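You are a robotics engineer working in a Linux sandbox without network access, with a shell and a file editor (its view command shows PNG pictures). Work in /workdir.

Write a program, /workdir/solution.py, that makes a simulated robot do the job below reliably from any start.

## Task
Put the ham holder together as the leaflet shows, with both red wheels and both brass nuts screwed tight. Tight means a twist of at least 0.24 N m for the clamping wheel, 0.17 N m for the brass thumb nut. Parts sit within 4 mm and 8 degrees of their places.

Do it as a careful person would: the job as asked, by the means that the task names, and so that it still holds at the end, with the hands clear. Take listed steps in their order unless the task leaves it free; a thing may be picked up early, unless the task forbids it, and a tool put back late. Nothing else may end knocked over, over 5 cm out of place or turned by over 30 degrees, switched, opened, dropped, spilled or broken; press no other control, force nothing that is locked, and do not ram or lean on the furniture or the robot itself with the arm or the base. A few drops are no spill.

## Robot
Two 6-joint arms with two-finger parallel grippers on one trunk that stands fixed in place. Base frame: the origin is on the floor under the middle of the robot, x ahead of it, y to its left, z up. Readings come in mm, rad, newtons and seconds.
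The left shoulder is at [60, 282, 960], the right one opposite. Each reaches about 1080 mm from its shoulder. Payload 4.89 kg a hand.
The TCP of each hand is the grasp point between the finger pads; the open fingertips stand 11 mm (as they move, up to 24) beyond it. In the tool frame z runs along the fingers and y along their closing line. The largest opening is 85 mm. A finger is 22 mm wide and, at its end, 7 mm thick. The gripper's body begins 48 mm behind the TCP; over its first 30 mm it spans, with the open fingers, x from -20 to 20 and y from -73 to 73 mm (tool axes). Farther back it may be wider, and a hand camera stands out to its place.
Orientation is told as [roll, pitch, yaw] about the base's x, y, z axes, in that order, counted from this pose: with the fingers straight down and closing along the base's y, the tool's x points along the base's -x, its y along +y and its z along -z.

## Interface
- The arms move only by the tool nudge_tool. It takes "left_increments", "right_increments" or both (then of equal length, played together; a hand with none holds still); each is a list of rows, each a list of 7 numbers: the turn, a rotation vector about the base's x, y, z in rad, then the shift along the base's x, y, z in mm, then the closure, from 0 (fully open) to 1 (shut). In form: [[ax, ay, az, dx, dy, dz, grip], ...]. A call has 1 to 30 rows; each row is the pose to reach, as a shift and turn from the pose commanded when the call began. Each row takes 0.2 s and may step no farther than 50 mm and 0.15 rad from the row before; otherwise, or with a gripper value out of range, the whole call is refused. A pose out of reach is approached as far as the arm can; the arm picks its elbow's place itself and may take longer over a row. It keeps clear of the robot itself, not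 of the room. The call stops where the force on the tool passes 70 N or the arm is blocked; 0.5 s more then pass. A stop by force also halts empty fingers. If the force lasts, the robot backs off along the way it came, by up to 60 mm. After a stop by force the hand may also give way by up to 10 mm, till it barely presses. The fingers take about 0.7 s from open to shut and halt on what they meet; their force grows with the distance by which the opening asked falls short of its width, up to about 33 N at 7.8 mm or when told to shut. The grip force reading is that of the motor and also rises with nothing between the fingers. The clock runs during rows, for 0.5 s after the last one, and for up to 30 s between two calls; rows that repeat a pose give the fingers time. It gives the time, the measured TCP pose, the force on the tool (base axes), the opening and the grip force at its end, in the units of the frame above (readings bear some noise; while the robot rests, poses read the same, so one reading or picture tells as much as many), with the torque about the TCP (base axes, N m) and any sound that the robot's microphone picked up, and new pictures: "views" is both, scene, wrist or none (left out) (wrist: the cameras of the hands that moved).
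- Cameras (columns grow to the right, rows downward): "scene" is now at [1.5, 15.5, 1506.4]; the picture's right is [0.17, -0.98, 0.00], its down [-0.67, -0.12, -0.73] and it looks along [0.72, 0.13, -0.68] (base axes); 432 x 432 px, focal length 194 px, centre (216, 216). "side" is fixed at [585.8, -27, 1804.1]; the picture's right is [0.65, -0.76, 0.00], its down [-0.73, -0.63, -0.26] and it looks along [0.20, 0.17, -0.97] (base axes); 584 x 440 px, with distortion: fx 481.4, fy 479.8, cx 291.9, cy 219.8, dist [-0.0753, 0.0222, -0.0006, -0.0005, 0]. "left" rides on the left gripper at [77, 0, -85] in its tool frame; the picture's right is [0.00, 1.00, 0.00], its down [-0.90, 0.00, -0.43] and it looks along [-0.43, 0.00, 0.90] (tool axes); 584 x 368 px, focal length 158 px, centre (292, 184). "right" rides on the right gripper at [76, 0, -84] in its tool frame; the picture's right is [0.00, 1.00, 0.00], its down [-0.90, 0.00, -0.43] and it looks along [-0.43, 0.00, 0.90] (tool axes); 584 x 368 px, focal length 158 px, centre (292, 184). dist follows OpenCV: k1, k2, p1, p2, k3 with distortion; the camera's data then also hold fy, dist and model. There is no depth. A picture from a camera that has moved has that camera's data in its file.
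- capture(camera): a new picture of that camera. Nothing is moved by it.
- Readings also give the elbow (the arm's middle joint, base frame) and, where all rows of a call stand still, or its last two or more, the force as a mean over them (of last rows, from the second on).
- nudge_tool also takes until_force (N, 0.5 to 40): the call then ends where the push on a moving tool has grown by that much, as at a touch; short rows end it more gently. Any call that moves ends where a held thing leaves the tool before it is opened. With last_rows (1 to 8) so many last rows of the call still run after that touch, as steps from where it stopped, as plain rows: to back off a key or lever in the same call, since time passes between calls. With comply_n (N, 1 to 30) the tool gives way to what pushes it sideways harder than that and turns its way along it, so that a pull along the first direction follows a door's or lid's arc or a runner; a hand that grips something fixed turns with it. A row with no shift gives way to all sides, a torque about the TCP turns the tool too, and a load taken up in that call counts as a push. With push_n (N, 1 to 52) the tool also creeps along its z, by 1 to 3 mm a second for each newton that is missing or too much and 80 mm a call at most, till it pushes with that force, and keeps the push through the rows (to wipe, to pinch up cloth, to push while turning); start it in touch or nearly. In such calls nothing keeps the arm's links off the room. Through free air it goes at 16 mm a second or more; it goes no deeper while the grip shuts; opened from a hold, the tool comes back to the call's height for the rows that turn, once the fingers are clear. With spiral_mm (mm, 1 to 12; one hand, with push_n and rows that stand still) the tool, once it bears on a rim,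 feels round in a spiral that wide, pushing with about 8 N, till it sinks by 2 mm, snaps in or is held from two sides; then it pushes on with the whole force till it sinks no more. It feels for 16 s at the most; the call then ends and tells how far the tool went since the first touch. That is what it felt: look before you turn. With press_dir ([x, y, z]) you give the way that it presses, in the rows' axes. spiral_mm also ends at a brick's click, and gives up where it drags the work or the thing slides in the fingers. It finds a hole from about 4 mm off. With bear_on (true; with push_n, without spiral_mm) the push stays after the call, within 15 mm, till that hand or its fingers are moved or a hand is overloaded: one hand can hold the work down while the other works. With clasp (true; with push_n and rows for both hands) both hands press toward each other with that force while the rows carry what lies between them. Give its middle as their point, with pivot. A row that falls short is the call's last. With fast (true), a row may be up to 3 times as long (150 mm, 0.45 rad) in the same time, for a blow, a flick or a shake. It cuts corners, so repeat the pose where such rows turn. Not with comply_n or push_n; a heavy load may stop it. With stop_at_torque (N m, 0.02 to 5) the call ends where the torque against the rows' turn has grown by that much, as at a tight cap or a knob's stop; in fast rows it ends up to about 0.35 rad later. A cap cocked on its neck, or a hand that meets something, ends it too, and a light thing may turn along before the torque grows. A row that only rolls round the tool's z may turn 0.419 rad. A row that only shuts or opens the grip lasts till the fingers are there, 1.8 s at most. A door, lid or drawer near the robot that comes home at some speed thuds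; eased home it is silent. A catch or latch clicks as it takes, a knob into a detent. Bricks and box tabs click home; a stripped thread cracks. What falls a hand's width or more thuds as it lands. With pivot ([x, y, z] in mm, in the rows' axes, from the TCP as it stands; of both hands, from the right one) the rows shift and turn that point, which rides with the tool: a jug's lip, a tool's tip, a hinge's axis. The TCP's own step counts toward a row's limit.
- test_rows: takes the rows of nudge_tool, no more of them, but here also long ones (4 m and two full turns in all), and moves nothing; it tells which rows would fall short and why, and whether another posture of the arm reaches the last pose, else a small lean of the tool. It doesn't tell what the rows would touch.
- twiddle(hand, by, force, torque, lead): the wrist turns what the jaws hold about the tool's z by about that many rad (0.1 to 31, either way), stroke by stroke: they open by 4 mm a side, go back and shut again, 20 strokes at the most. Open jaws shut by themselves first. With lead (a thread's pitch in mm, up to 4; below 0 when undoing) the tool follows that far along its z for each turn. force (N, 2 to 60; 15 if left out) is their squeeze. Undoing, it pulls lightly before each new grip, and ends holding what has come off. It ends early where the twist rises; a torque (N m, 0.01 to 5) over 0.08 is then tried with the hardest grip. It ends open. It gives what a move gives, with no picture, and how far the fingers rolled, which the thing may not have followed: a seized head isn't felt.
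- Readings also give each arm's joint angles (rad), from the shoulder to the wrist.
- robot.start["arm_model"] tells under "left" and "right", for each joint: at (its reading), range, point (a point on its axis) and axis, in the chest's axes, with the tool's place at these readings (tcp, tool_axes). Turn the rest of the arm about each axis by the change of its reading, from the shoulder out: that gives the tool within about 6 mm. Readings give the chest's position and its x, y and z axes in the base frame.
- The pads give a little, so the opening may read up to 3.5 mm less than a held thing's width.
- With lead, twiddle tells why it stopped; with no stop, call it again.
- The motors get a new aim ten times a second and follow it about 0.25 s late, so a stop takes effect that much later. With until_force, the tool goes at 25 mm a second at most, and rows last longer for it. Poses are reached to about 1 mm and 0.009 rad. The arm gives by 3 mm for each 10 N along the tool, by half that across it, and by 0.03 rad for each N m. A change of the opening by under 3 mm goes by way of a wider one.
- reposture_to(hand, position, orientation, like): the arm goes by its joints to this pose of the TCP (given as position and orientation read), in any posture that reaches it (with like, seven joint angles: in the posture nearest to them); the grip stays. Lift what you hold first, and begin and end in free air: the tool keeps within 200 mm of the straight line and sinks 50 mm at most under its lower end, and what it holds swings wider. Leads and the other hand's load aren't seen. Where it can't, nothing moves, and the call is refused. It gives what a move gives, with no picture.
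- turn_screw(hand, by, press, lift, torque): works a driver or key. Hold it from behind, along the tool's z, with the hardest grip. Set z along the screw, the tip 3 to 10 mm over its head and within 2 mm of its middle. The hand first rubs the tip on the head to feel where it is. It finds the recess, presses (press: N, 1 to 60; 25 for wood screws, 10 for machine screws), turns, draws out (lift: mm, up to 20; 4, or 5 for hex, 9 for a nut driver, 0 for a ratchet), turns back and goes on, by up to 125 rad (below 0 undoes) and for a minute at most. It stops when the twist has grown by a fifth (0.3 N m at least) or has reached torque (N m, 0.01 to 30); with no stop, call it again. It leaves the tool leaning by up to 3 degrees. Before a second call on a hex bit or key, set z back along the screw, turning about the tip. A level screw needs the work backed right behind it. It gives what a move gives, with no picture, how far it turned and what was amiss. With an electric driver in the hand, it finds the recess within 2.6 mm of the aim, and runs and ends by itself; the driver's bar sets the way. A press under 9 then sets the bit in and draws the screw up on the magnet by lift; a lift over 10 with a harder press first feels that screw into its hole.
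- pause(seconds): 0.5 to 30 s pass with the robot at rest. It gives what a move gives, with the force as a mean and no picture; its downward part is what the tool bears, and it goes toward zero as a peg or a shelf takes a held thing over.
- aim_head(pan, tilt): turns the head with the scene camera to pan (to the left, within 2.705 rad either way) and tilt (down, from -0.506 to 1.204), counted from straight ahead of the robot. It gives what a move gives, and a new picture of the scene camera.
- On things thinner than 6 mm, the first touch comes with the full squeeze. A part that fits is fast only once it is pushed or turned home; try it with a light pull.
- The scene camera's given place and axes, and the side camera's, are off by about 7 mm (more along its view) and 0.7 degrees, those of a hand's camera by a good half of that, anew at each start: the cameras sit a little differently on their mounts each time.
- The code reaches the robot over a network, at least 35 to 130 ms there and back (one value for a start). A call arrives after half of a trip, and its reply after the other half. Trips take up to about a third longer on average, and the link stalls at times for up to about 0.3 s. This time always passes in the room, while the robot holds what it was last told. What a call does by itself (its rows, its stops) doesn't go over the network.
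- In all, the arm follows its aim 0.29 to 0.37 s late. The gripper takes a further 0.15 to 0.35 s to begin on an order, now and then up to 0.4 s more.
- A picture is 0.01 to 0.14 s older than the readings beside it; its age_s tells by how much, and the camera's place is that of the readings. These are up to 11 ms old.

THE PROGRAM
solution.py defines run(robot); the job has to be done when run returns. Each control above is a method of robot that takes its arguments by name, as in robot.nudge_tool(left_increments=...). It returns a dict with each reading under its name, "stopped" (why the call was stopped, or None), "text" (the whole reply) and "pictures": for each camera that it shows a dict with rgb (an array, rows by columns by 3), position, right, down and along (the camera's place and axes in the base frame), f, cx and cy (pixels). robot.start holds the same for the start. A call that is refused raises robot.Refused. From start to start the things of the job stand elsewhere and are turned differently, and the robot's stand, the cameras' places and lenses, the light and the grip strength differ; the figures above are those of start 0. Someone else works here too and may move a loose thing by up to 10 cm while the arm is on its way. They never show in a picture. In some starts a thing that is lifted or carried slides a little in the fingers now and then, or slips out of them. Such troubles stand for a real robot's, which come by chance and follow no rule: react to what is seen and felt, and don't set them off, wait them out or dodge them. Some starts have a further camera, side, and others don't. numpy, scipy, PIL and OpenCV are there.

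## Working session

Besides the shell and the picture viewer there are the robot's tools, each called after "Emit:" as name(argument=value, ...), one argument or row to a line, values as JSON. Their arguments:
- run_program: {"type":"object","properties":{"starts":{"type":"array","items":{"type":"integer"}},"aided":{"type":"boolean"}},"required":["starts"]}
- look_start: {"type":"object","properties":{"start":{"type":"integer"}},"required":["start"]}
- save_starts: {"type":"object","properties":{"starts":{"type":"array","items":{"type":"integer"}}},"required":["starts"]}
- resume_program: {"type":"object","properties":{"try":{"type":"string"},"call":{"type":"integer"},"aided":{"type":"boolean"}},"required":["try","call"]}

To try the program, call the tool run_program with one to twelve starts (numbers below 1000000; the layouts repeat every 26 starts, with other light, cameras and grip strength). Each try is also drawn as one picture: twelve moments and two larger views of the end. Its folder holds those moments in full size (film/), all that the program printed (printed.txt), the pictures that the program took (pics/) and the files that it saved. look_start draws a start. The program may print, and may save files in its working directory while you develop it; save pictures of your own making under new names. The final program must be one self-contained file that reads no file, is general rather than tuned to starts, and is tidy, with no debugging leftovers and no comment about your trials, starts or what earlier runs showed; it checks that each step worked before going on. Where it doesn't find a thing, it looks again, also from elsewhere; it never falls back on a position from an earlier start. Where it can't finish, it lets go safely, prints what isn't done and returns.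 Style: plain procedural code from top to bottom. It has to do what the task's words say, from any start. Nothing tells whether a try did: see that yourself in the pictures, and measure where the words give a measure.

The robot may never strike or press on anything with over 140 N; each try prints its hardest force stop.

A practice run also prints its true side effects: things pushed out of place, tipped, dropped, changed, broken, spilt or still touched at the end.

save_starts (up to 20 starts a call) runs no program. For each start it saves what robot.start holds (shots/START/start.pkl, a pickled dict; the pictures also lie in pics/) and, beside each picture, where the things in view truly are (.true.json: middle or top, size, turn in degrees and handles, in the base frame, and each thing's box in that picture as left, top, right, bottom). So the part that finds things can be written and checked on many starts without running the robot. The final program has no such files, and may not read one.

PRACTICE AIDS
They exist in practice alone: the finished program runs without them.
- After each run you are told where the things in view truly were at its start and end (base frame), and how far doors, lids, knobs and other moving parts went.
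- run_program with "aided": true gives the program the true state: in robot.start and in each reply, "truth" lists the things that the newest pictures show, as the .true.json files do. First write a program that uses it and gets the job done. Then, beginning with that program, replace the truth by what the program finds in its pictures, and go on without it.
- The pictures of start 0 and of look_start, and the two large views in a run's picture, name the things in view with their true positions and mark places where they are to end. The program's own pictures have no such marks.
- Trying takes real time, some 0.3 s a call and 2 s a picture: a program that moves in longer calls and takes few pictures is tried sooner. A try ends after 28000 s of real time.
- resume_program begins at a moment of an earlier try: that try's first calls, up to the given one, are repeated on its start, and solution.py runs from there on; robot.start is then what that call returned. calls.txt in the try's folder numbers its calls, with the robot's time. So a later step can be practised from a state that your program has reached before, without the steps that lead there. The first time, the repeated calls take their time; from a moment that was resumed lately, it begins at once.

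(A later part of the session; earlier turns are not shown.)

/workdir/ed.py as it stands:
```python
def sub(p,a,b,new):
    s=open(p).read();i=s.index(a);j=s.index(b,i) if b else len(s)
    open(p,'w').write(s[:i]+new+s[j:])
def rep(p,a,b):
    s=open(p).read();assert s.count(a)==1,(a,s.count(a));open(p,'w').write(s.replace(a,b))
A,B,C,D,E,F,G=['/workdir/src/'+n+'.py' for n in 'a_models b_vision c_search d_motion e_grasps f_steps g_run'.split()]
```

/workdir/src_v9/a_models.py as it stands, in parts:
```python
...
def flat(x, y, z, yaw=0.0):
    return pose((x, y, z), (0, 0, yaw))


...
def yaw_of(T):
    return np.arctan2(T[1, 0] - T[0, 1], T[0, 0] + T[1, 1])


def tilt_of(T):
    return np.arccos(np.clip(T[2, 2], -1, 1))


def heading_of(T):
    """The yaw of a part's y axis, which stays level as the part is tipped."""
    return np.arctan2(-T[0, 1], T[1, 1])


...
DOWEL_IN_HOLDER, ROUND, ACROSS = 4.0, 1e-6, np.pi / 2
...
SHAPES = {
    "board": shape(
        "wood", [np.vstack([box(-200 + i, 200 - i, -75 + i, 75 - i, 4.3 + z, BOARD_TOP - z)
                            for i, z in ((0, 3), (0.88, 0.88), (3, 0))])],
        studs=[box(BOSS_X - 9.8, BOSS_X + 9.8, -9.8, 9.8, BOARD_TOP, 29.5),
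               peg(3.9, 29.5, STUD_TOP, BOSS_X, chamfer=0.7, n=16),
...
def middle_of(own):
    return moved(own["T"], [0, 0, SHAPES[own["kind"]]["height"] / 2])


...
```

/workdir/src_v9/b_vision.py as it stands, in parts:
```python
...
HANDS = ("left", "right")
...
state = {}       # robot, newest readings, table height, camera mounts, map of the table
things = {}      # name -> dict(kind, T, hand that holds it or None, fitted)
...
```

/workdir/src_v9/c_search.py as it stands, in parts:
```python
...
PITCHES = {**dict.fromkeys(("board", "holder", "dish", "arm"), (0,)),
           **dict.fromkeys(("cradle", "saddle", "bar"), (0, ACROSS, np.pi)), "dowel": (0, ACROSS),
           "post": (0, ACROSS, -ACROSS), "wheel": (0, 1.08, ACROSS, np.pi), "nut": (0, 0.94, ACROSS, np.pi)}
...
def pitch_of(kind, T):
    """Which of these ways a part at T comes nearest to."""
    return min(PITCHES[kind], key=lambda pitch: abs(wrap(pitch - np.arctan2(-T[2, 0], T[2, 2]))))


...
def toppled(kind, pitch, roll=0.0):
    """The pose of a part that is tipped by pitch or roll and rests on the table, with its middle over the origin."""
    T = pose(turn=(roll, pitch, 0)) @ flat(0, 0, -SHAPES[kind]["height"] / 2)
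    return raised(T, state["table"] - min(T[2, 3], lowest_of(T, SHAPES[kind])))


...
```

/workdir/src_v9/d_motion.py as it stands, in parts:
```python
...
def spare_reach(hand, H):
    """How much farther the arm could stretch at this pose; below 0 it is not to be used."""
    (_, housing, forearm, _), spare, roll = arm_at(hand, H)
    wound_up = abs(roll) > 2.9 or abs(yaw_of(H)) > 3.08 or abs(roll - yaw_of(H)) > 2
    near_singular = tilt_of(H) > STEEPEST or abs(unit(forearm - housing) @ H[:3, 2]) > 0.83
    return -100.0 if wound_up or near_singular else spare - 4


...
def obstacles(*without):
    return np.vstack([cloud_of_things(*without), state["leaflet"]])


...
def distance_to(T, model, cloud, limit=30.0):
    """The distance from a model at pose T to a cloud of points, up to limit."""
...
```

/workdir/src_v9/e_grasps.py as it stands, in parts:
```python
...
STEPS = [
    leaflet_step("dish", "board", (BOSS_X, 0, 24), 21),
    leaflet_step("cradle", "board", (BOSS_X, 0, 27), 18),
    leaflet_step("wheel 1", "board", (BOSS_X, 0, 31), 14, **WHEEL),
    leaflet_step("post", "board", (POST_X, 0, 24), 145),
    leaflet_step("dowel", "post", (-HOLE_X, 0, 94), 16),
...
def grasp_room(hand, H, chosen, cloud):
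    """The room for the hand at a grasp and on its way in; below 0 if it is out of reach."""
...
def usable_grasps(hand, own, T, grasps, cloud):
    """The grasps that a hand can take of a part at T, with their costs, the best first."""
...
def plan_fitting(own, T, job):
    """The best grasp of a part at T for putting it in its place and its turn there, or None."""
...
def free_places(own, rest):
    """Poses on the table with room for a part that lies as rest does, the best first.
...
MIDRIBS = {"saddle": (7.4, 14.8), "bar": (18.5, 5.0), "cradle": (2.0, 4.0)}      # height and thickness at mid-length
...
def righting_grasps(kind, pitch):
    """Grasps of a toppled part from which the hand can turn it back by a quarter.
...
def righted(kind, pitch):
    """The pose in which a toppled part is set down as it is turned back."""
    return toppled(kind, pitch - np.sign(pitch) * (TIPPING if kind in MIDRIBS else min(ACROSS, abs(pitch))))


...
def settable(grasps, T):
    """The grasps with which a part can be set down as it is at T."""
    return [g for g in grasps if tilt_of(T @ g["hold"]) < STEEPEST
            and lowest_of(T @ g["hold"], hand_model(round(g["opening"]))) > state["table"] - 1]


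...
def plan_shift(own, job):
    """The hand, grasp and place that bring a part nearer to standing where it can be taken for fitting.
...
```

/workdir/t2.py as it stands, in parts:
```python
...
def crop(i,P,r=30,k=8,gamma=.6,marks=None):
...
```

```bash
cd /workdir; sed -n 60,369p src/e_grasps.py | grep -v "^$" | sed -n '1,32p;52,215p'; ls runs/067_start59/pics | tail -24 | tr '\n' ' '; ls runs/067_start54/pics | grep png | tr '\n' ' '
```

```text
    "arm": both_ways(-17, 0, 3, 0, 40, TILTS) + both_ways(15, 0, 3, 0, 40, TILTS, cost=8)
    + [g for y in (-36, 36) for g in both_ways(-50, y, 3, ACROSS, 32, TILTS, back=70, cost=8)],
    "saddle": [g for y in (-45, 0, 45) for g in both_ways(0, y, 2.5, ACROSS, 28, TILTS, cost=abs(y) / 5)],
    "bar": both_ways(0, 0, 5, ACROSS, 28, TILTS)
    + [g for y in (-30, 30) for g in both_ways(0, y, 2, ACROSS, 28, TILTS, cost=8)],
}
# For pinching it however it lies: a point between two faces, the way across them and the width there.
X, Y, Z = np.eye(3)
RADII = ring(1, 0)[:12]
PINCHES = {
    "dish": [],
    "cradle": [((0, y, z), X, 40) for y, z in ((0, 2), (-30, 2), (30, 2), (-55, 18), (55, 18))]
    + [((0, y, 2), Z, 4) for y in (-26, 0, 26)],
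    "wheel": [((0, 0, 13), across, 34) for across in RADII] + [((0, 0, 10), Z, 20)],
    "nut": [((0, 0, 10), across, 24.2) for across in RADII] + [((0, 0, 8), Z, 16)],
    "dowel": [((0, 0, z), across, 12) for across in RADII for z in (10, 22)] + [((0, 0, 16), Z, 32)],
    "post": [((x, 0, z), Y, 40) for x, z in ((0, 95), (0, 15), (-30, 55), (30, 55))],
    "arm": [((x, 0, 10), Y, 40) for x in (-17, 5, 25)] + [((-50, y, 10), X, 32) for y in (-36, 36)],
    "saddle": [((0, y, 10), X, 28) for y in (-55, -28, 0, 28, 55)]
    + [((0, 0, 7.4), Z, 14.8), ((0, -50, 13), Z, 26), ((0, 50, 13), Z, 26)],
    "bar": [((0, y, z), across, width) for y, z in ((0, 18.5), (-50, 2.5), (50, 2.5))
            for across, width in ((X, 28), (Z, 5))] + [((0, y, 10), X, 28) for y in (-26, 26)],
}
# ---------------------------------------------------------------- the leaflet's steps
def leaflet_step(name, on, place, entry, rests=0.0, pitch=None, torque=None):
    """The part name goes to a place on the part on.
    entry is the height over that place at which it meets its first pin. A threaded part rests
    on its thread at about the height rests, and is then screwed down to torque.
    """
    return dict(name=name, on=on, place=flat(*place), entry=entry, rests=rests, pitch=pitch, torque=torque)
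WHEEL, NUT = dict(rests=7.5, pitch=1.25, torque=0.24), dict(rests=6.0, pitch=1.0, torque=0.17)
STEPS = [
    """The room for the hand at a grasp and on its way in; below 0 if it is out of reach."""
    back = H @ chosen["back"]
    if spare_reach(hand, H) < 0 or spare_reach(hand, back) < 0:
        return -1.0
    least = 30.0
    for T, gap in ((H, chosen["opening"]), (H, chosen["width"]), (back, chosen["opening"])):
        least = min(least, room(hand, T, gap, cloud)) if least > 0 else least
    return least
def usable_grasps(hand, own, T, grasps, cloud):
    """The grasps that a hand can take of a part at T, with their costs, the best first."""
    model = SHAPES[own["kind"]]
    itself, found = moved(T, model["cloud"]), []
    for chosen in grasps:
        H = T @ chosen["take"]
        tries = sum(abs(take - chosen["take"]).max() < 0.1 and abs(then - T).max() < 6 for take, then in own["tried"])
        around = grasp_room(hand, H, chosen, cloud) if tries < 2 else -1
        if around > 2.5 and (model["hollow"] or distance_to(H, hand_model(round(chosen["opening"])), itself) > 2):
            ease = min(around, 12) + min(spare_reach(hand, H), 20) / 4
            found.append((chosen["cost"] + 15 * tries + abs(yaw_of(H)) - ease, chosen))
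    return sorted(found, key=lambda f: f[0])
def plan_fitting(own, T, job):
    """The best grasp of a part at T for putting it in its place and its turn there, or None."""
    if pitch_of(own["kind"], T):
        return None
    cloud, goal = obstacles(own), place_of(job)
    turns = np.arange(0, 2 * np.pi - 0.1, max(SHAPES[own["kind"]]["period"], np.pi / 6))
    plans = []
    for cost, chosen in usable_grasps("left", own, T, FITTING_GRASPS[own["kind"]], cloud)[:6]:
        for turn in turns:
            H = goal @ flat(0, 0, 0, turn) @ chosen["hold"]
            spare = spare_reach("left", raised(H, job["entry"] + 8))
            around = grasp_room("left", H, chosen, cloud) if spare > 0 else -1
            if around > 1:
                plans.append((cost + abs(yaw_of(H)) - min(around, 6) - min(spare, 20) / 4, chosen, turn))
    return min(plans, key=lambda p: p[0])[1:] if plans else None
def lack_of_reach(own, spots):
    """How far the left hand falls short of taking a part with ease at these spots."""
    z = state["table"] + SHAPES[own["kind"]]["height"] + 70
    return np.maximum(0, 15 - spare_upright(spots[..., 0], spots[..., 1], z))
def free_places(own, rest):
    """Poses on the table with room for a part that lies as rest does, the best first.
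    With each come its cost and the left hand's lack of reach there.
    """
    space, model = free_space(own), SHAPES[own["kind"]]
    spots = MAP[::6, ::6][space[::6, ::6] > 25]
    lack, places = lack_of_reach(own, spots), []
    for turn in np.arange(-6, 6) * np.pi / 6:
        T = flat(0, 0, 0, heading_of(own["T"]) + turn) @ rest
        outline = moved(T, model["cloud"][::len(model["cloud"]) // 150 + 1])
        around = at_map(space, spots[:, None] + outline).min(1)
        cost = 0.5 * lack + 0.03 * length((spots - own["T"][:3, 3])[:, :2]) + 2 * abs(turn) \
            - 0.5 * np.minimum(around, 45)
        places += [(cost[k], lack[k], pose(spots[k]) @ T) for k in np.flatnonzero((around > 14) & (lack < 150))]
    return sorted(places, key=lambda p: p[0])
MIDRIBS = {"saddle": (7.4, 14.8), "bar": (18.5, 5.0), "cradle": (2.0, 4.0)}      # height and thickness at mid-length
TIPPING = 0.9      # a long part that is leaned by this much falls on its next face
@lru_cache(maxsize=None)
def righting_grasps(kind, pitch):
    """Grasps of a toppled part from which the hand can turn it back by a quarter.
    A long part is taken from above and leaned over. Any other is taken aslant and swung about the closing line.
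    """
    rest, height = raised(toppled(kind, pitch), -state["table"]), SHAPES[kind]["height"]
    top, width = moved(rest, SHAPES[kind]["corners"])[:, 2].max(), FITTING_GRASPS[kind][0]["width"]
    if kind not in MIDRIBS:
        grasps = [g for share, depth in product((0.1, 0.25), (9, 6)) for g in both_ways(
            rest[0, 2] * height * share, 0, max(0.3, top / 2 - depth), 0, width, (-35, -30, -15, 0, 30, 55, 60),
            slack=7, back=40, cost=-depth)]
    elif pitch == np.pi:
        grasps = both_ways(0, 50 * (kind == "bar"), top - 8, ACROSS, width, slack=4.5, back=35)
    else:
        z, thickness = MIDRIBS[kind]
        grasps = both_ways(moved(rest, [0, 0, z])[0], 0, top - 9.5, ACROSS, thickness, slack=5, back=35)
    return [in_frame(inv(rest), g) for g in grasps]
def righted(kind, pitch):
    """The pose in which a toppled part is set down as it is turned back."""
    return toppled(kind, pitch - np.sign(pitch) * (TIPPING if kind in MIDRIBS else min(ACROSS, abs(pitch))))
def pinches(own):
    """Tight grasps from above of a part that lies askew or close to something else."""
    up, grasps = own["T"][2, :3], []
    for point, across, width in PINCHES[own["kind"]]:
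        if abs(up @ across) < 0.58:
            along = unit(np.cross(across, up))
            frame = pose(point)
            frame[:3, :3] = np.c_[along, across, np.cross(along, across)]
            grasps += [in_frame(frame, g) for x, depth in product((0, -6, 6), (2, 5, 8)) for g in both_ways(
                x, 0, -depth, 0, width, (0, -25, 25), slack=3.5, back=35,
                cost=abs(x) - depth + 30 * abs(up @ across) + abs(point[1]) / 8)]
    return grasps
def settable(grasps, T):
    """The grasps with which a part can be set down as it is at T."""
    return [g for g in grasps if tilt_of(T @ g["hold"]) < STEEPEST
            and lowest_of(T @ g["hold"], hand_model(round(g["opening"]))) > state["table"] - 1]
def leads_on(own, T, job):
    """Whether a part set down at T can then be taken for fitting or, if it is toppled, for righting."""
    kind, pitch = own["kind"], pitch_of(own["kind"], T)
    if abs(tilt_of(T) - abs(pitch)) > 0.1:
        return True
    if not pitch:
        return plan_fitting(own, T, job) is not None
    grasps = settable(righting_grasps(kind, pitch), righted(kind, pitch))
    return any(usable_grasps(hand, own, T, grasps, obstacles(own)) for hand in HANDS)
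def best_shift(own, job, grasps, rest):
    """The hand, grasp and place that best lead on to fitting a part once it lies as rest does, or None.
    A place out of the left hand's reach will do if the part gets nearer by it, or lies better there.
    """
    cloud, best, suits, places = obstacles(own), (np.inf, None), {}, free_places(own, rest)
    lies_alike = abs(tilt_of(own["T"]) - tilt_of(rest)) < 0.05
    nearer = lack_of_reach(own, middle_of(own)) - 20 if lies_alike else np.inf
    for hand in HANDS:
        for cost, chosen in usable_grasps(hand, own, own["T"], settable(grasps, rest), cloud)[:8]:
            for k, (place_cost, lack, T) in enumerate(places):
                if cost + place_cost >= best[0] or len(suits) > 40:
                    break
                if grasp_room(hand, T @ chosen["hold"], chosen, cloud) > 6:
                    if k not in suits:
                        suits[k] = 0 < lack < nearer or leads_on(own, T, job)
                    if suits[k]:
                        best = (cost + place_cost, (hand, chosen, T))
    return best[1]
def plan_shift(own, job):
    """The hand, grasp and place that bring a part nearer to standing where it can be taken for fitting.
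    A part that can't be got at in the usual ways is first moved into the open as it lies.
    """
    kind, pitch = own["kind"], pitch_of(own["kind"], own["T"])
    grasps, plan = righting_grasps(kind, pitch) if pitch else SHIFTING_GRASPS[kind], None
    alike = [np.eye(4)]
    if pitch and kind == "post":
        alike.append(pose((0, 0, SHAPES[kind]["height"]), np.pi * X))
    if pitch == np.pi and SHAPES[kind]["period"] == ROUND:
        alike += 5 * [flat(0, 0, 0, np.pi / 3)]
    while alike and not plan:
        own["T"] = own["T"] @ alike.pop(0)
        plan = best_shift(own, job, grasps, righted(kind, pitch))
    plan = plan or best_shift(own, job, pinches(own), toppled(kind, pitch))
    if not plan:
        raise Trouble("neither hand can get at it")
    return plan
# The way asked of the fingertips' near corner: inward of the post's lower edge, over it, and the hand's lean.
# They press on its face and draw it over that edge; the give of the arm carries it past its balance.
ROLLING_OVER = ((6, 70, 0), (6, 20, 0), (-35, 20, 0.25), (-55, 45, 0.25), (-65, 80, 0.25))
def plan_tip_up(own):
    """The hand and its poses to stand up a post that lies on its broad face, best of all on an end."""
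    cloud, space, plans = obstacles(own), free_space(own), []
    T, up = own["T"], np.sign(own["T"][2, 1]) * own["T"][:3, 1]
    for hand, (axis, half, cost), side in product(HANDS, ((2, 55, 0), (0, 45, 20)), (1, -1)):
        outward = side * T[:3, axis]
        edge = flat(*(middle_of(own) + half * outward + 20 * (up - 2 * Z)), np.arctan2(-outward[1], -outward[0]))
        poses = [edge @ pose((x, 0, z), (0, -lean, 0)) @ flat(-11, 0, tip_reach(0)) for x, z, lean in ROLLING_OVER]
        around = min(room(hand, H, 0, cloud) if spare_reach(hand, H) > 0 else -1 for H in poses)
        ground = at_map(space, moved(edge, box(-30, 0, -50, 50, 0, 0))).min()
        if around > 2 and ground > 0:
            plans.append((cost + 300 * outward[2] - min(around, 10) - min(ground, 10), hand, poses))
    if not plans:
        raise Trouble("there is no room to stand it up")
    return min(plans, key=lambda p: p[0])[1:]
def plan_put_down(own):
    """The best place on the table for a part that a hand holds."""
    cloud = obstacles()
    for _, _, T in free_places(own, toppled(own["kind"], pitch_of(own["kind"], own["taken_at"]))):
        if grasp_room(own["hand"], T @ own["grasp"]["hold"], own["grasp"], cloud) > 6 \
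                and spare_reach(own["hand"], T @ inv(own["in_hand"])) > 0:
            return T
    raise Trouble("there is no room to set it down")
# ---------------------------------------------------------------- choosing where the board goes
590_left.json 590_left.png 593_left.json 593_left.png 597_left.json 597_left.png 600_left.json 600_left.png 604_left.json 604_left.png 607_left.json 607_left.png 610_left.json 610_left.png 613_left.json 613_left.png 617_left.json 617_left.png 621_left.json 621_left.png 624_left.json 624_left.png 627_left.json 627_left.png 000_left.png 000_right.png 000_scene.png 000_side.png 005_right.png 008_right.png 012_right.png 017_left.png 021_left.png 025_left.png 028_left.png 032_left.png 036_left.png 040_left.png 044_left.png 047_left.png 053_left.png 056_left.png 066_left.png 069_left.png 076_left.png 079_left.png 093_left.png 095_left.png 101_left.png 104_left.png 106_left.png 108_left.png 112_left.png 114_left.png 119_left.png 122_left.png 224_left.png 227_right.png 233_right.png 235_right.png 240_right.png 245_left.png 247_left.png 251_left.png 255_left.png 260_left.png 263_left.png 277_left.png 280_left.png 283_left.png 285_left.png 292_left.png 295_left.png 307_left.png 311_right.png 316_right.png 318_right.png 323_right.png 327_left.png 332_left.png 335_left.png 341_left.png 344_left.png 348_left.png 352_left.png 356_left.png 360_left.png 365_left.png 369_left.png 373_left.png 376_left.png 378_left.png 384_left.png 387_left.png 440_left.png 443_left.png 445_left.png 450_left.png 454_left.png 457_left.png 465_left.png 470_left.png 473_left.png 475_left.png 480_left.png 483_left.png 491_left.png 494_left.png 497_left.png 499_left.png 504_left.png 507_left.png 555_left.png 557_left.png 560_left.png 563_left.png 609_left.png 630_left.png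 
```

View /workdir/runs/067_start59/film.png

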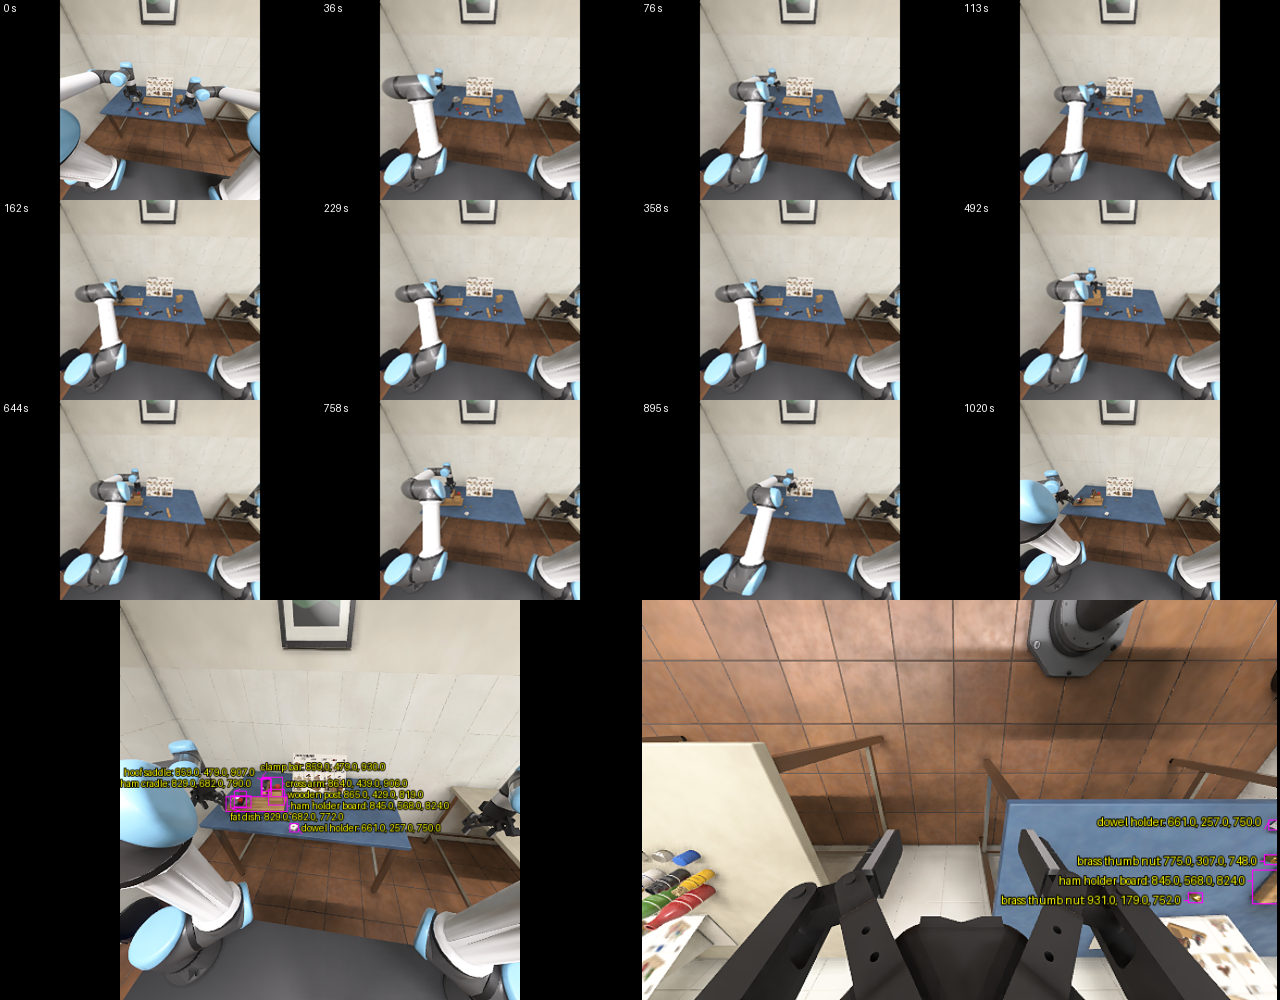

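```bash
cd /workdir; cat > t22.py <<'E'
import glob,pickle,time,sys
exec(''.join(open(f).read() for f in sorted(glob.glob('src/[a-y]_*.py'))))
def trace(*a): pass
st,th,n=pickle.load(open('runs/066_start33/cp_9.pkl','rb'));state.update(st);things.update(th)
job=STEPS[9];own=things['nut 1']
def trial(x,y,pitch,h):
    own['T']=flat(x,y,0,h)@toppled('nut',pitch);own['tried']=[];out=''
    for k in range(6):
        if plan_fitting(own,own['T'],job): return out+' fit'
        try: hand,ch,T=plan_shift(own,job)
        except Trouble: return out+' FAIL'
        out+=f" {hand[0]}({T[0,3]:.0f},{T[1,3]:.0f},p{pitch_of('nut',T):.1f})";own['T']=T
    return out+' FAIL6'
if __name__=='__main__':
  for pitch in (0.94,ACROSS):
    for h in range(0,360,45):
        t=time.time();print(round(pitch,2),h,trial(931,179,pitch,np.radians(h)),round(time.time()-t,1),flush=True)
E
timeout 280 python3 t22.py; python3 - <<'E'
import glob
from PIL import Image
f=sorted(glob.glob('/workdir/runs/067_start59/pics/*.png'))
ims=[Image.open(x).crop((192,60,392,260)).resize((300,300)) for x in f[-2:]]
M=Image.new('RGB',(600,300))
for i,m in enumerate(ims): M.paste(m,(300*i,0))
M.save('/workdir/v/nut59.png')
E
tail -120 runs/067_start59/calls.txt | cut -c1-90 | grep -v -E "pause|capture" | head -34
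```

```text
0.94 0  l(910,177,p0.9) l(916,174,p0.0) fit 2.1
0.94 45  l(916,174,p0.0) fit 1.2
0.94 90  l(916,174,p0.0) fit 1.3
0.94 135  l(916,174,p0.0) fit 2.1
0.94 180  l(862,156,p0.0) fit 2.7
0.94 225  l(898,120,p0.0) fit 2.4
0.94 270  l(916,156,p0.0) fit 1.6
0.94 315  l(916,192,p0.0) fit 1.3
1.57 0  FAIL 1.2
1.57 45  l(914,166,p1.6) l(916,174,p0.0) fit 2.8
1.57 90  l(916,148,p1.6) l(916,156,p0.0) fit 2.8
1.57 135  l(916,192,p0.0) fit 1.5
1.57 180  l(898,156,p0.0) fit 1.8
1.57 225  l(916,192,p0.0) fit 1.8
1.57 270  l(898,218,p1.6) l(880,174,p0.0) fit 2.8
1.57 315  FAIL 1.5
453 762.6 s nudge_tool
456 767.6 s nudge_tool
458 769.4 s nudge_tool
459 770.7 s nudge_tool
461 774.7 s nudge_tool
463 775.7 s nudge_tool
464 777.8 s nudge_tool
465 778.7 s nudge_tool
466 780.2 s nudge_tool
468 782.3 s nudge_tool
469 783.9 s nudge_tool
470 786.2 s nudge_tool
471 789.0 s nudge_tool
474 794.4 s nudge_tool
477 804.7 s nudge_tool
480 810.2 s nudge_tool
483 817.3 s nudge_tool
485 818.3 s nudge_tool
486 820.6 s nudge_tool
487 821.6 s nudge_tool
488 822.5 s nudge_tool
489 824.2 s nudge_tool
491 826.8 s nudge_tool
492 828.3 s nudge_tool
493 830.6 s nudge_tool
494 832.8 s nudge_tool
497 838.3 s nudge_tool
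500 848.3 s nudge_tool
503 853.8 s nudge_tool
506 859.5 s nudge_tool
507 864.2 s nudge_tool
510 869.7 s nudge_tool
513 879.2 s nudge_tool
516 884.7 s nudge_tool
```

View /workdir/v/nut59.png

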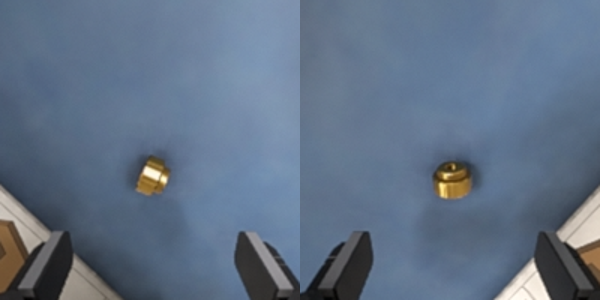

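```bash
cd /workdir; cp -r src src_v10; python3 - <<'E'
exec(open('ed.py').read())
rep(E,'''                if cost + place_cost >= best[0] or len(suits) > 40:
                    break
                if grasp_room(''','''                if cost + place_cost >= best[0] or len(suits) > (40 if best[1] else 120):
                    break
                if (len(suits) <= 40 or k % 30 == 0) and grasp_room(''')
rep(E,'''    A place out of the left hand's reach will do if the part gets nearer by it, or lies better there.
''','''    A place out of the left hand's reach will do if the part gets nearer by it, or lies better there.
    If none of the likeliest places suits, the others are tried more sparsely.
''')
E
cat > t23.py <<'E'
import glob,pickle,time,sys
exec(''.join(open(f).read() for f in sorted(glob.glob(sys.argv[1]+'/[a-y]_*.py'))))
def trace(*a): pass
rng=np.random.default_rng(1);t0=time.time()
cases=[(9,931,179,ACROSS,0),(9,931,179,ACROSS,5.5)]
for k in range(400):
    i=[9,6,4,1,7,8,3,9][k%8];kind=STEPS[i]['name'].split()[0]
    cases.append((i,rng.uniform(640,1000),rng.uniform(-200,450),rng.choice(PITCHES[kind][1:]),rng.uniform(0,6.28)))
N=F=0
for i,x,y,pitch,h in cases:
    if time.time()-t0>170: break
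    st,th,n=pickle.load(open(f'runs/066_start33/cp_{i}.pkl','rb'));state.update(st);things.update(th)
    job=STEPS[i];own=things[job['name']];kind=own['kind']
    own['T']=flat(x,y,0,h)@toppled(kind,pitch);own['tried']=[];out='';t=time.time()
    if distance_to(own['T'],SHAPES[kind],obstacles(own))<6: continue
    for k in range(6):
        if plan_fitting(own,own['T'],job): out='';break
        try: hand,ch,T=plan_shift(own,job)
        except Trouble: out+=' FAIL';break
        p=pitch_of(kind,T)
        if kind in MIDRIBS and abs(tilt_of(T)-abs(pitch_of(kind,own['T'])))>0.3: p=pitch_of(kind,own['T'])-ACROSS
        out+=f" {hand[0]}({T[0,3]:.0f},{T[1,3]:.0f},p{p:.1f})";own['T']=flat(*T[:2,3],0,heading_of(T))@toppled(kind,p)
    N+=1
    if out: F+=1;print(N,kind,round(x),round(y),round(pitch,2),round(np.degrees(h)),out,round(time.time()-t,1),flush=True)
print(sys.argv[1],F,'of',N)
E
(OMP_NUM_THREADS=1 timeout 260 python3 t23.py src_v10 > /tmp/a.txt 2>&1 &  OMP_NUM_THREADS=1 timeout 260 python3 t23.py src > /tmp/b.txt 2>&1; wait); cat /tmp/a.txt /tmp/b.txt
```

```text
1 nut 931 179 1.57 0  FAIL 1.5
2 nut 931 179 1.57 315  FAIL 1.7
12 wheel 810 -22 3.14 3  r(871,53,p1.6) FAIL 4.3
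26 nut 925 294 3.14 330  l(912,145,p1.6) l(898,164,p1.6) l(898,164,p1.6) l(898,164,p1.6) l(898,164,p1.6) l(898,164,p1.6) 12.1
34 wheel 996 293 3.14 129  l(928,200,p1.6) FAIL 5.6
54 dowel 867 201 1.57 12  FAIL 1.9
src_v10 6 of 71
26 nut 925 294 3.14 330  l(912,145,p1.6) l(898,164,p1.6) l(898,164,p1.6) l(898,164,p1.6) l(898,164,p1.6) l(898,164,p1.6) 12.6
src 1 of 60
```

```bash
cd /workdir; cat > t24.py <<'E'
exec(open('t22.py').read().split("if __name__")[0])
own['T']=flat(925,294,0,np.radians(330))@toppled('nut',np.pi);own['tried']=[]
for k in range(3):
    hand,ch,T=plan_shift(own,job);own['T']=T;print(hand,T[:2,3],np.degrees(heading_of(T)),pitch_of('nut',T))
p=pitch_of('nut',T)
if p:
  rest=righted('nut',p);cloud=obstacles(own);pl=free_places(own,rest)
  for h in HANDS:
    for c,g in usable_grasps(h,own,T,settable(righting_grasps('nut',p),rest),cloud):
        r=np.array([grasp_room(h,P@g['hold'],g,cloud) for _,_,P in pl[::40]])
        print(h,c,np.degrees([tilt_of(T@g['hold']),tilt_of(rest@g['hold']),yaw_of(T@g['hold'])]),spare_reach(h,T@g['hold']@g['back']),r.max(),(r>6).mean())
E
timeout 100 python3 t24.py
```

```text
left [912.         144.92820323] -60.000000000000036 1.5707963267948966
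left [898. 146.] -90.00000000000003 1.5707963267948966
right [898. 138.] -2.5444437451708134e-14 0
```

```bash
cd /workdir; python3 - <<'E'
s=open('t24.py').read()
s=s.replace("own['T']=flat(925,294,0,np.radians(330))@toppled('nut',np.pi)","""rng=np.random.default_rng(1)
for k in range(400):
    i=[9,6,4,1,7,8,3,9][k%8];kind=STEPS[i]['name'].split()[0]
    c=(i,rng.uniform(640,1000),rng.uniform(-200,450),rng.choice(PITCHES[kind][1:]),rng.uniform(0,6.28))
    if round(c[1])==925 and round(c[2])==294: break
own['T']=flat(c[1],c[2],0,c[4])@toppled('nut',np.pi)""").replace("own['T']=T;print","T=flat(*T[:2,3],0,heading_of(T))@toppled('nut',pitch_of('nut',T));own['T']=T;print")
open('t24.py','w').write(s)
E
timeout 100 python3 t24.py; grep -n "^def toppled" -A8 src/c_search.py
```

```text
left [907.95126345 151.82815389] -59.79827052987158 1.5707963267948966
left [897.94366662 171.99990083] -89.79827052987157 1.5707963267948966
left [897.94366662 171.99990083] -89.79827052987157 1.5707963267948966
215:def toppled(kind, pitch, roll=0.0):
216-    """The pose of a part that is tipped by pitch or roll and rests on the table, with its middle over the origin."""
217-    T = pose(turn=(roll, pitch, 0)) @ flat(0, 0, -SHAPES[kind]["height"] / 2)
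218-    return raised(T, state["table"] - min(T[2, 3], lowest_of(T, SHAPES[kind])))
219-
220-
221-def shown_well(own, view):
222-    """Whether a view shows most of a thing from near by."""
223-    skin = SHAPES[own["kind"]]["skin"]
```

```bash
cd /workdir; cmp solution.py clean_v10.py && echo "solution.py is v10"; diff -r src src_v10; grep -n "^def best_shift" -A22 src/e_grasps.py; grep -n "^def pitch_of" -A7 src/c_search.py
```

```text
solution.py is v10
diff -r src/e_grasps.py src_v10/e_grasps.py
254d253
<     If none of the likeliest places suits, the others are tried more sparsely.
262c261
<                 if cost + place_cost >= best[0] or len(suits) > (40 if best[1] else 120):
---
>                 if cost + place_cost >= best[0] or len(suits) > 40:
264c263
<                 if (len(suits) <= 40 or k % 30 == 0) and grasp_room(hand, T @ chosen["hold"], chosen, cloud) > 6:
---
>                 if grasp_room(hand, T @ chosen["hold"], chosen, cloud) > 6:
250:def best_shift(own, job, grasps, rest):
251-    """The hand, grasp and place that best lead on to fitting a part once it lies as rest does, or None.
252-
253-    A place out of the left hand's reach will do if the part gets nearer by it, or lies better there.
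254-    If none of the likeliest places suits, the others are tried more sparsely.
255-    """
256-    cloud, best, suits, places = obstacles(own), (np.inf, None), {}, free_places(own, rest)
257-    lies_alike = abs(tilt_of(own["T"]) - tilt_of(rest)) < 0.05
258-    nearer = lack_of_reach(own, middle_of(own)) - 20 if lies_alike else np.inf
259-    for hand in HANDS:
260-        for cost, chosen in usable_grasps(hand, own, own["T"], settable(grasps, rest), cloud)[:8]:
261-            for k, (place_cost, lack, T) in enumerate(places):
262-                if cost + place_cost >= best[0] or len(suits) > (40 if best[1] else 120):
263-                    break
264-                if (len(suits) <= 40 or k % 30 == 0) and grasp_room(hand, T @ chosen["hold"], chosen, cloud) > 6:
265-                    if k not in suits:
266-                        suits[k] = 0 < lack < nearer or leads_on(own, T, job)
267-                    if suits[k]:
268-                        best = (cost + place_cost, (hand, chosen, T))
269-    return best[1]
270-
271-
272-def plan_shift(own, job):
206:def pitch_of(kind, T):
207-    """Which of these ways a part at T comes nearest to."""
208-    return min(PITCHES[kind], key=lambda pitch: abs(wrap(pitch - np.arctan2(-T[2, 0], T[2, 2]))))
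209-
210-
211-def on_broad_face(own):
212-    return own["kind"] == "post" and abs(own["T"][2, 1]) > 0.7
213-
```

```bash
cd /workdir; python3 - <<'E'
s=open('t23.py').read()
s=s.replace("own['T']=flat(*T[:2,3],0,heading_of(T))@toppled(kind,p)","own['T']=flat(*middle_of(dict(own,T=T))[:2],0,heading_of(T))@toppled(kind,p)").replace("default_rng(1)","default_rng(int(sys.argv[2]))").replace("066_start33","066_start{sys.argv[3]}").replace(">170",">150")
open('t23.py','w').write(s)
E
(OMP_NUM_THREADS=1 timeout 220 python3 t23.py src 2 36 > /tmp/a.txt 2>&1 &  OMP_NUM_THREADS=1 timeout 220 python3 t23.py src 3 48 > /tmp/b.txt 2>&1; wait); cat /tmp/a.txt /tmp/b.txt; python3 - <<'E'
from PIL import Image
import glob,json
M=Image.new('RGB',(900,300))
for i,(s,xy) in enumerate(((54,(872,369)),(55,(855,272)),(57,(869,482)))):
    import numpy as np
    c=[]
    for f in sorted(glob.glob(f'/workdir/runs/067_start{s}/pics/*_left.json')):
        d=json.load(open(f));p=np.array(d['position']);c.append((f.split('/')[-1][:3],*p.round().astype(int).tolist()))
    print(s,[x for x in c if np.hypot(x[1]-xy[0],x[2]-xy[1])<100 and 950<x[3]<1060][:16])
E
```

```text
4 nut 755 401 0.94 250  FAIL 2.4
6 wheel 958 242 1.57 232  FAIL 1.7
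11 nut 991 185 0.94 147  FAIL 1.7
22 nut 958 164 0.94 69  FAIL 1.2
29 nut 986 262 0.94 350  FAIL 1.1
31 post 987 -191 1.57 284  FAIL 0.5
src 6 of 63
66 cradle 979 -122 1.57 340  FAIL 0.6
src 1 of 75
54 [('277', 896, 276, 951), ('280', 896, 277, 998), ('283', 782, 372, 1034), ('295', 795, 371, 1020), ('307', 794, 372, 1018), ('387', 806, 324, 1040), ('440', 808, 319, 1043), ('457', 789, 377, 1053), ('465', 789, 376, 1049), ('470', 790, 376, 1009), ('473', 789, 376, 1053), ('491', 789, 375, 1048), ('494', 789, 376, 1034)]
55 [('021', 826, 220, 1008), ('275', 861, 176, 1000), ('279', 767, 267, 1032), ('288', 779, 266, 1018), ('296', 780, 267, 1017), ('353', 784, 220, 1040), ('403', 781, 229, 1040), ('422', 778, 294, 1042), ('427', 778, 293, 1003), ('430', 777, 293, 1047), ('443', 777, 295, 1051), ('450', 777, 294, 1048), ('453', 776, 293, 1035)]
57 [('028', 826, 500, 1008), ('274', 901, 391, 952), ('277', 901, 392, 1002), ('280', 781, 476, 1033), ('289', 794, 477, 1020), ('299', 792, 478, 1017), ('351', 810, 449, 1039), ('413', 810, 421, 1042), ('434', 789, 481, 1044), ('439', 788, 481, 1005), ('442', 788, 481, 1050), ('459', 790, 481, 1047), ('462', 790, 482, 1034)]
```

```bash
cd /workdir; rm -rf src_try; cp -r src src_try; sed -i 's/width, (0, -25, 25), slack=3.5/width, (0, -25, 25, 45), slack=3.5/' src_try/e_grasps.py
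python3 - <<'E'
s=open('t23.py').read()
s=s.replace("N=F=0","N=F=0\ncases=[(i,x,y,p,np.radians(h)) for i,x,y,p,h in [(9,755,401,.94,250),(6,958,242,ACROSS,232),(9,991,185,.94,147),(9,958,164,.94,69),(9,986,262,.94,350),(3,987,-191,ACROSS,284),(1,979,-122,ACROSS,340)]]")
open('t25.py','w').write(s)
from PIL import Image
M=Image.new('RGB',(900,300))
for i,(st,n) in enumerate(((54,307),(55,296),(57,299))):
    M.paste(Image.open(f'runs/067_start{st}/pics/{n}_left.png').crop((212,100,372,260)).resize((300,300)),(300*i,0))
M.save('v/dowels67.png')
E
(OMP_NUM_THREADS=1 timeout 60 python3 t25.py src_try 2 36 > /tmp/a.txt 2>&1 & OMP_NUM_THREADS=1 timeout 60 python3 t22.py > /tmp/b.txt 2>&1; wait); cat /tmp/a.txt; grep -c fit /tmp/b.txt; grep FAIL /tmp/b.txt
```

```text
1 wheel 958 242 1.57 232  FAIL 2.1
2 nut 991 185 0.94 147  FAIL 2.0
3 nut 958 164 0.94 69  FAIL 1.2
4 nut 986 262 0.94 350  FAIL 1.1
5 post 987 -191 1.57 284  FAIL 0.5
src_try 5 of 5
16
```

View /workdir/v/dowels67.png

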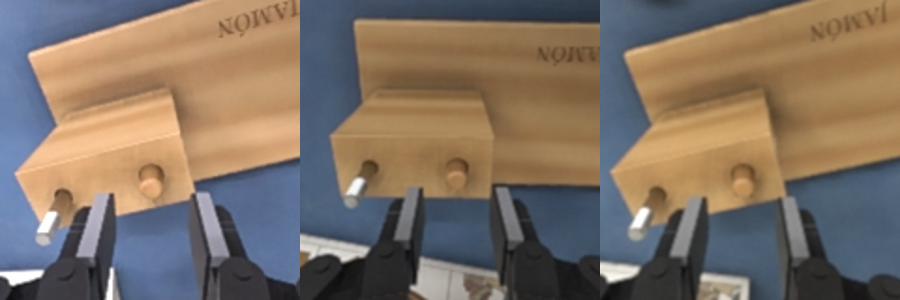

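```bash
cd /workdir; rm -rf src_try; python3 clean.py; cp solution.py clean_v11.py; diff clean_v10.py solution.py
```

```text
unused top-level: []
2033 lines
1282a1283
>     If none of the likeliest places suits, the others are tried more sparsely.
1290c1291
<                 if cost + place_cost >= best[0] or len(suits) > 40:
---
>                 if cost + place_cost >= best[0] or len(suits) > (40 if best[1] else 120):
1292c1293
<                 if grasp_room(hand, T @ chosen["hold"], chosen, cloud) > 6:
---
>                 if (len(suits) <= 40 or k % 30 == 0) and grasp_room(hand, T @ chosen["hold"], chosen, cloud) > 6:
```

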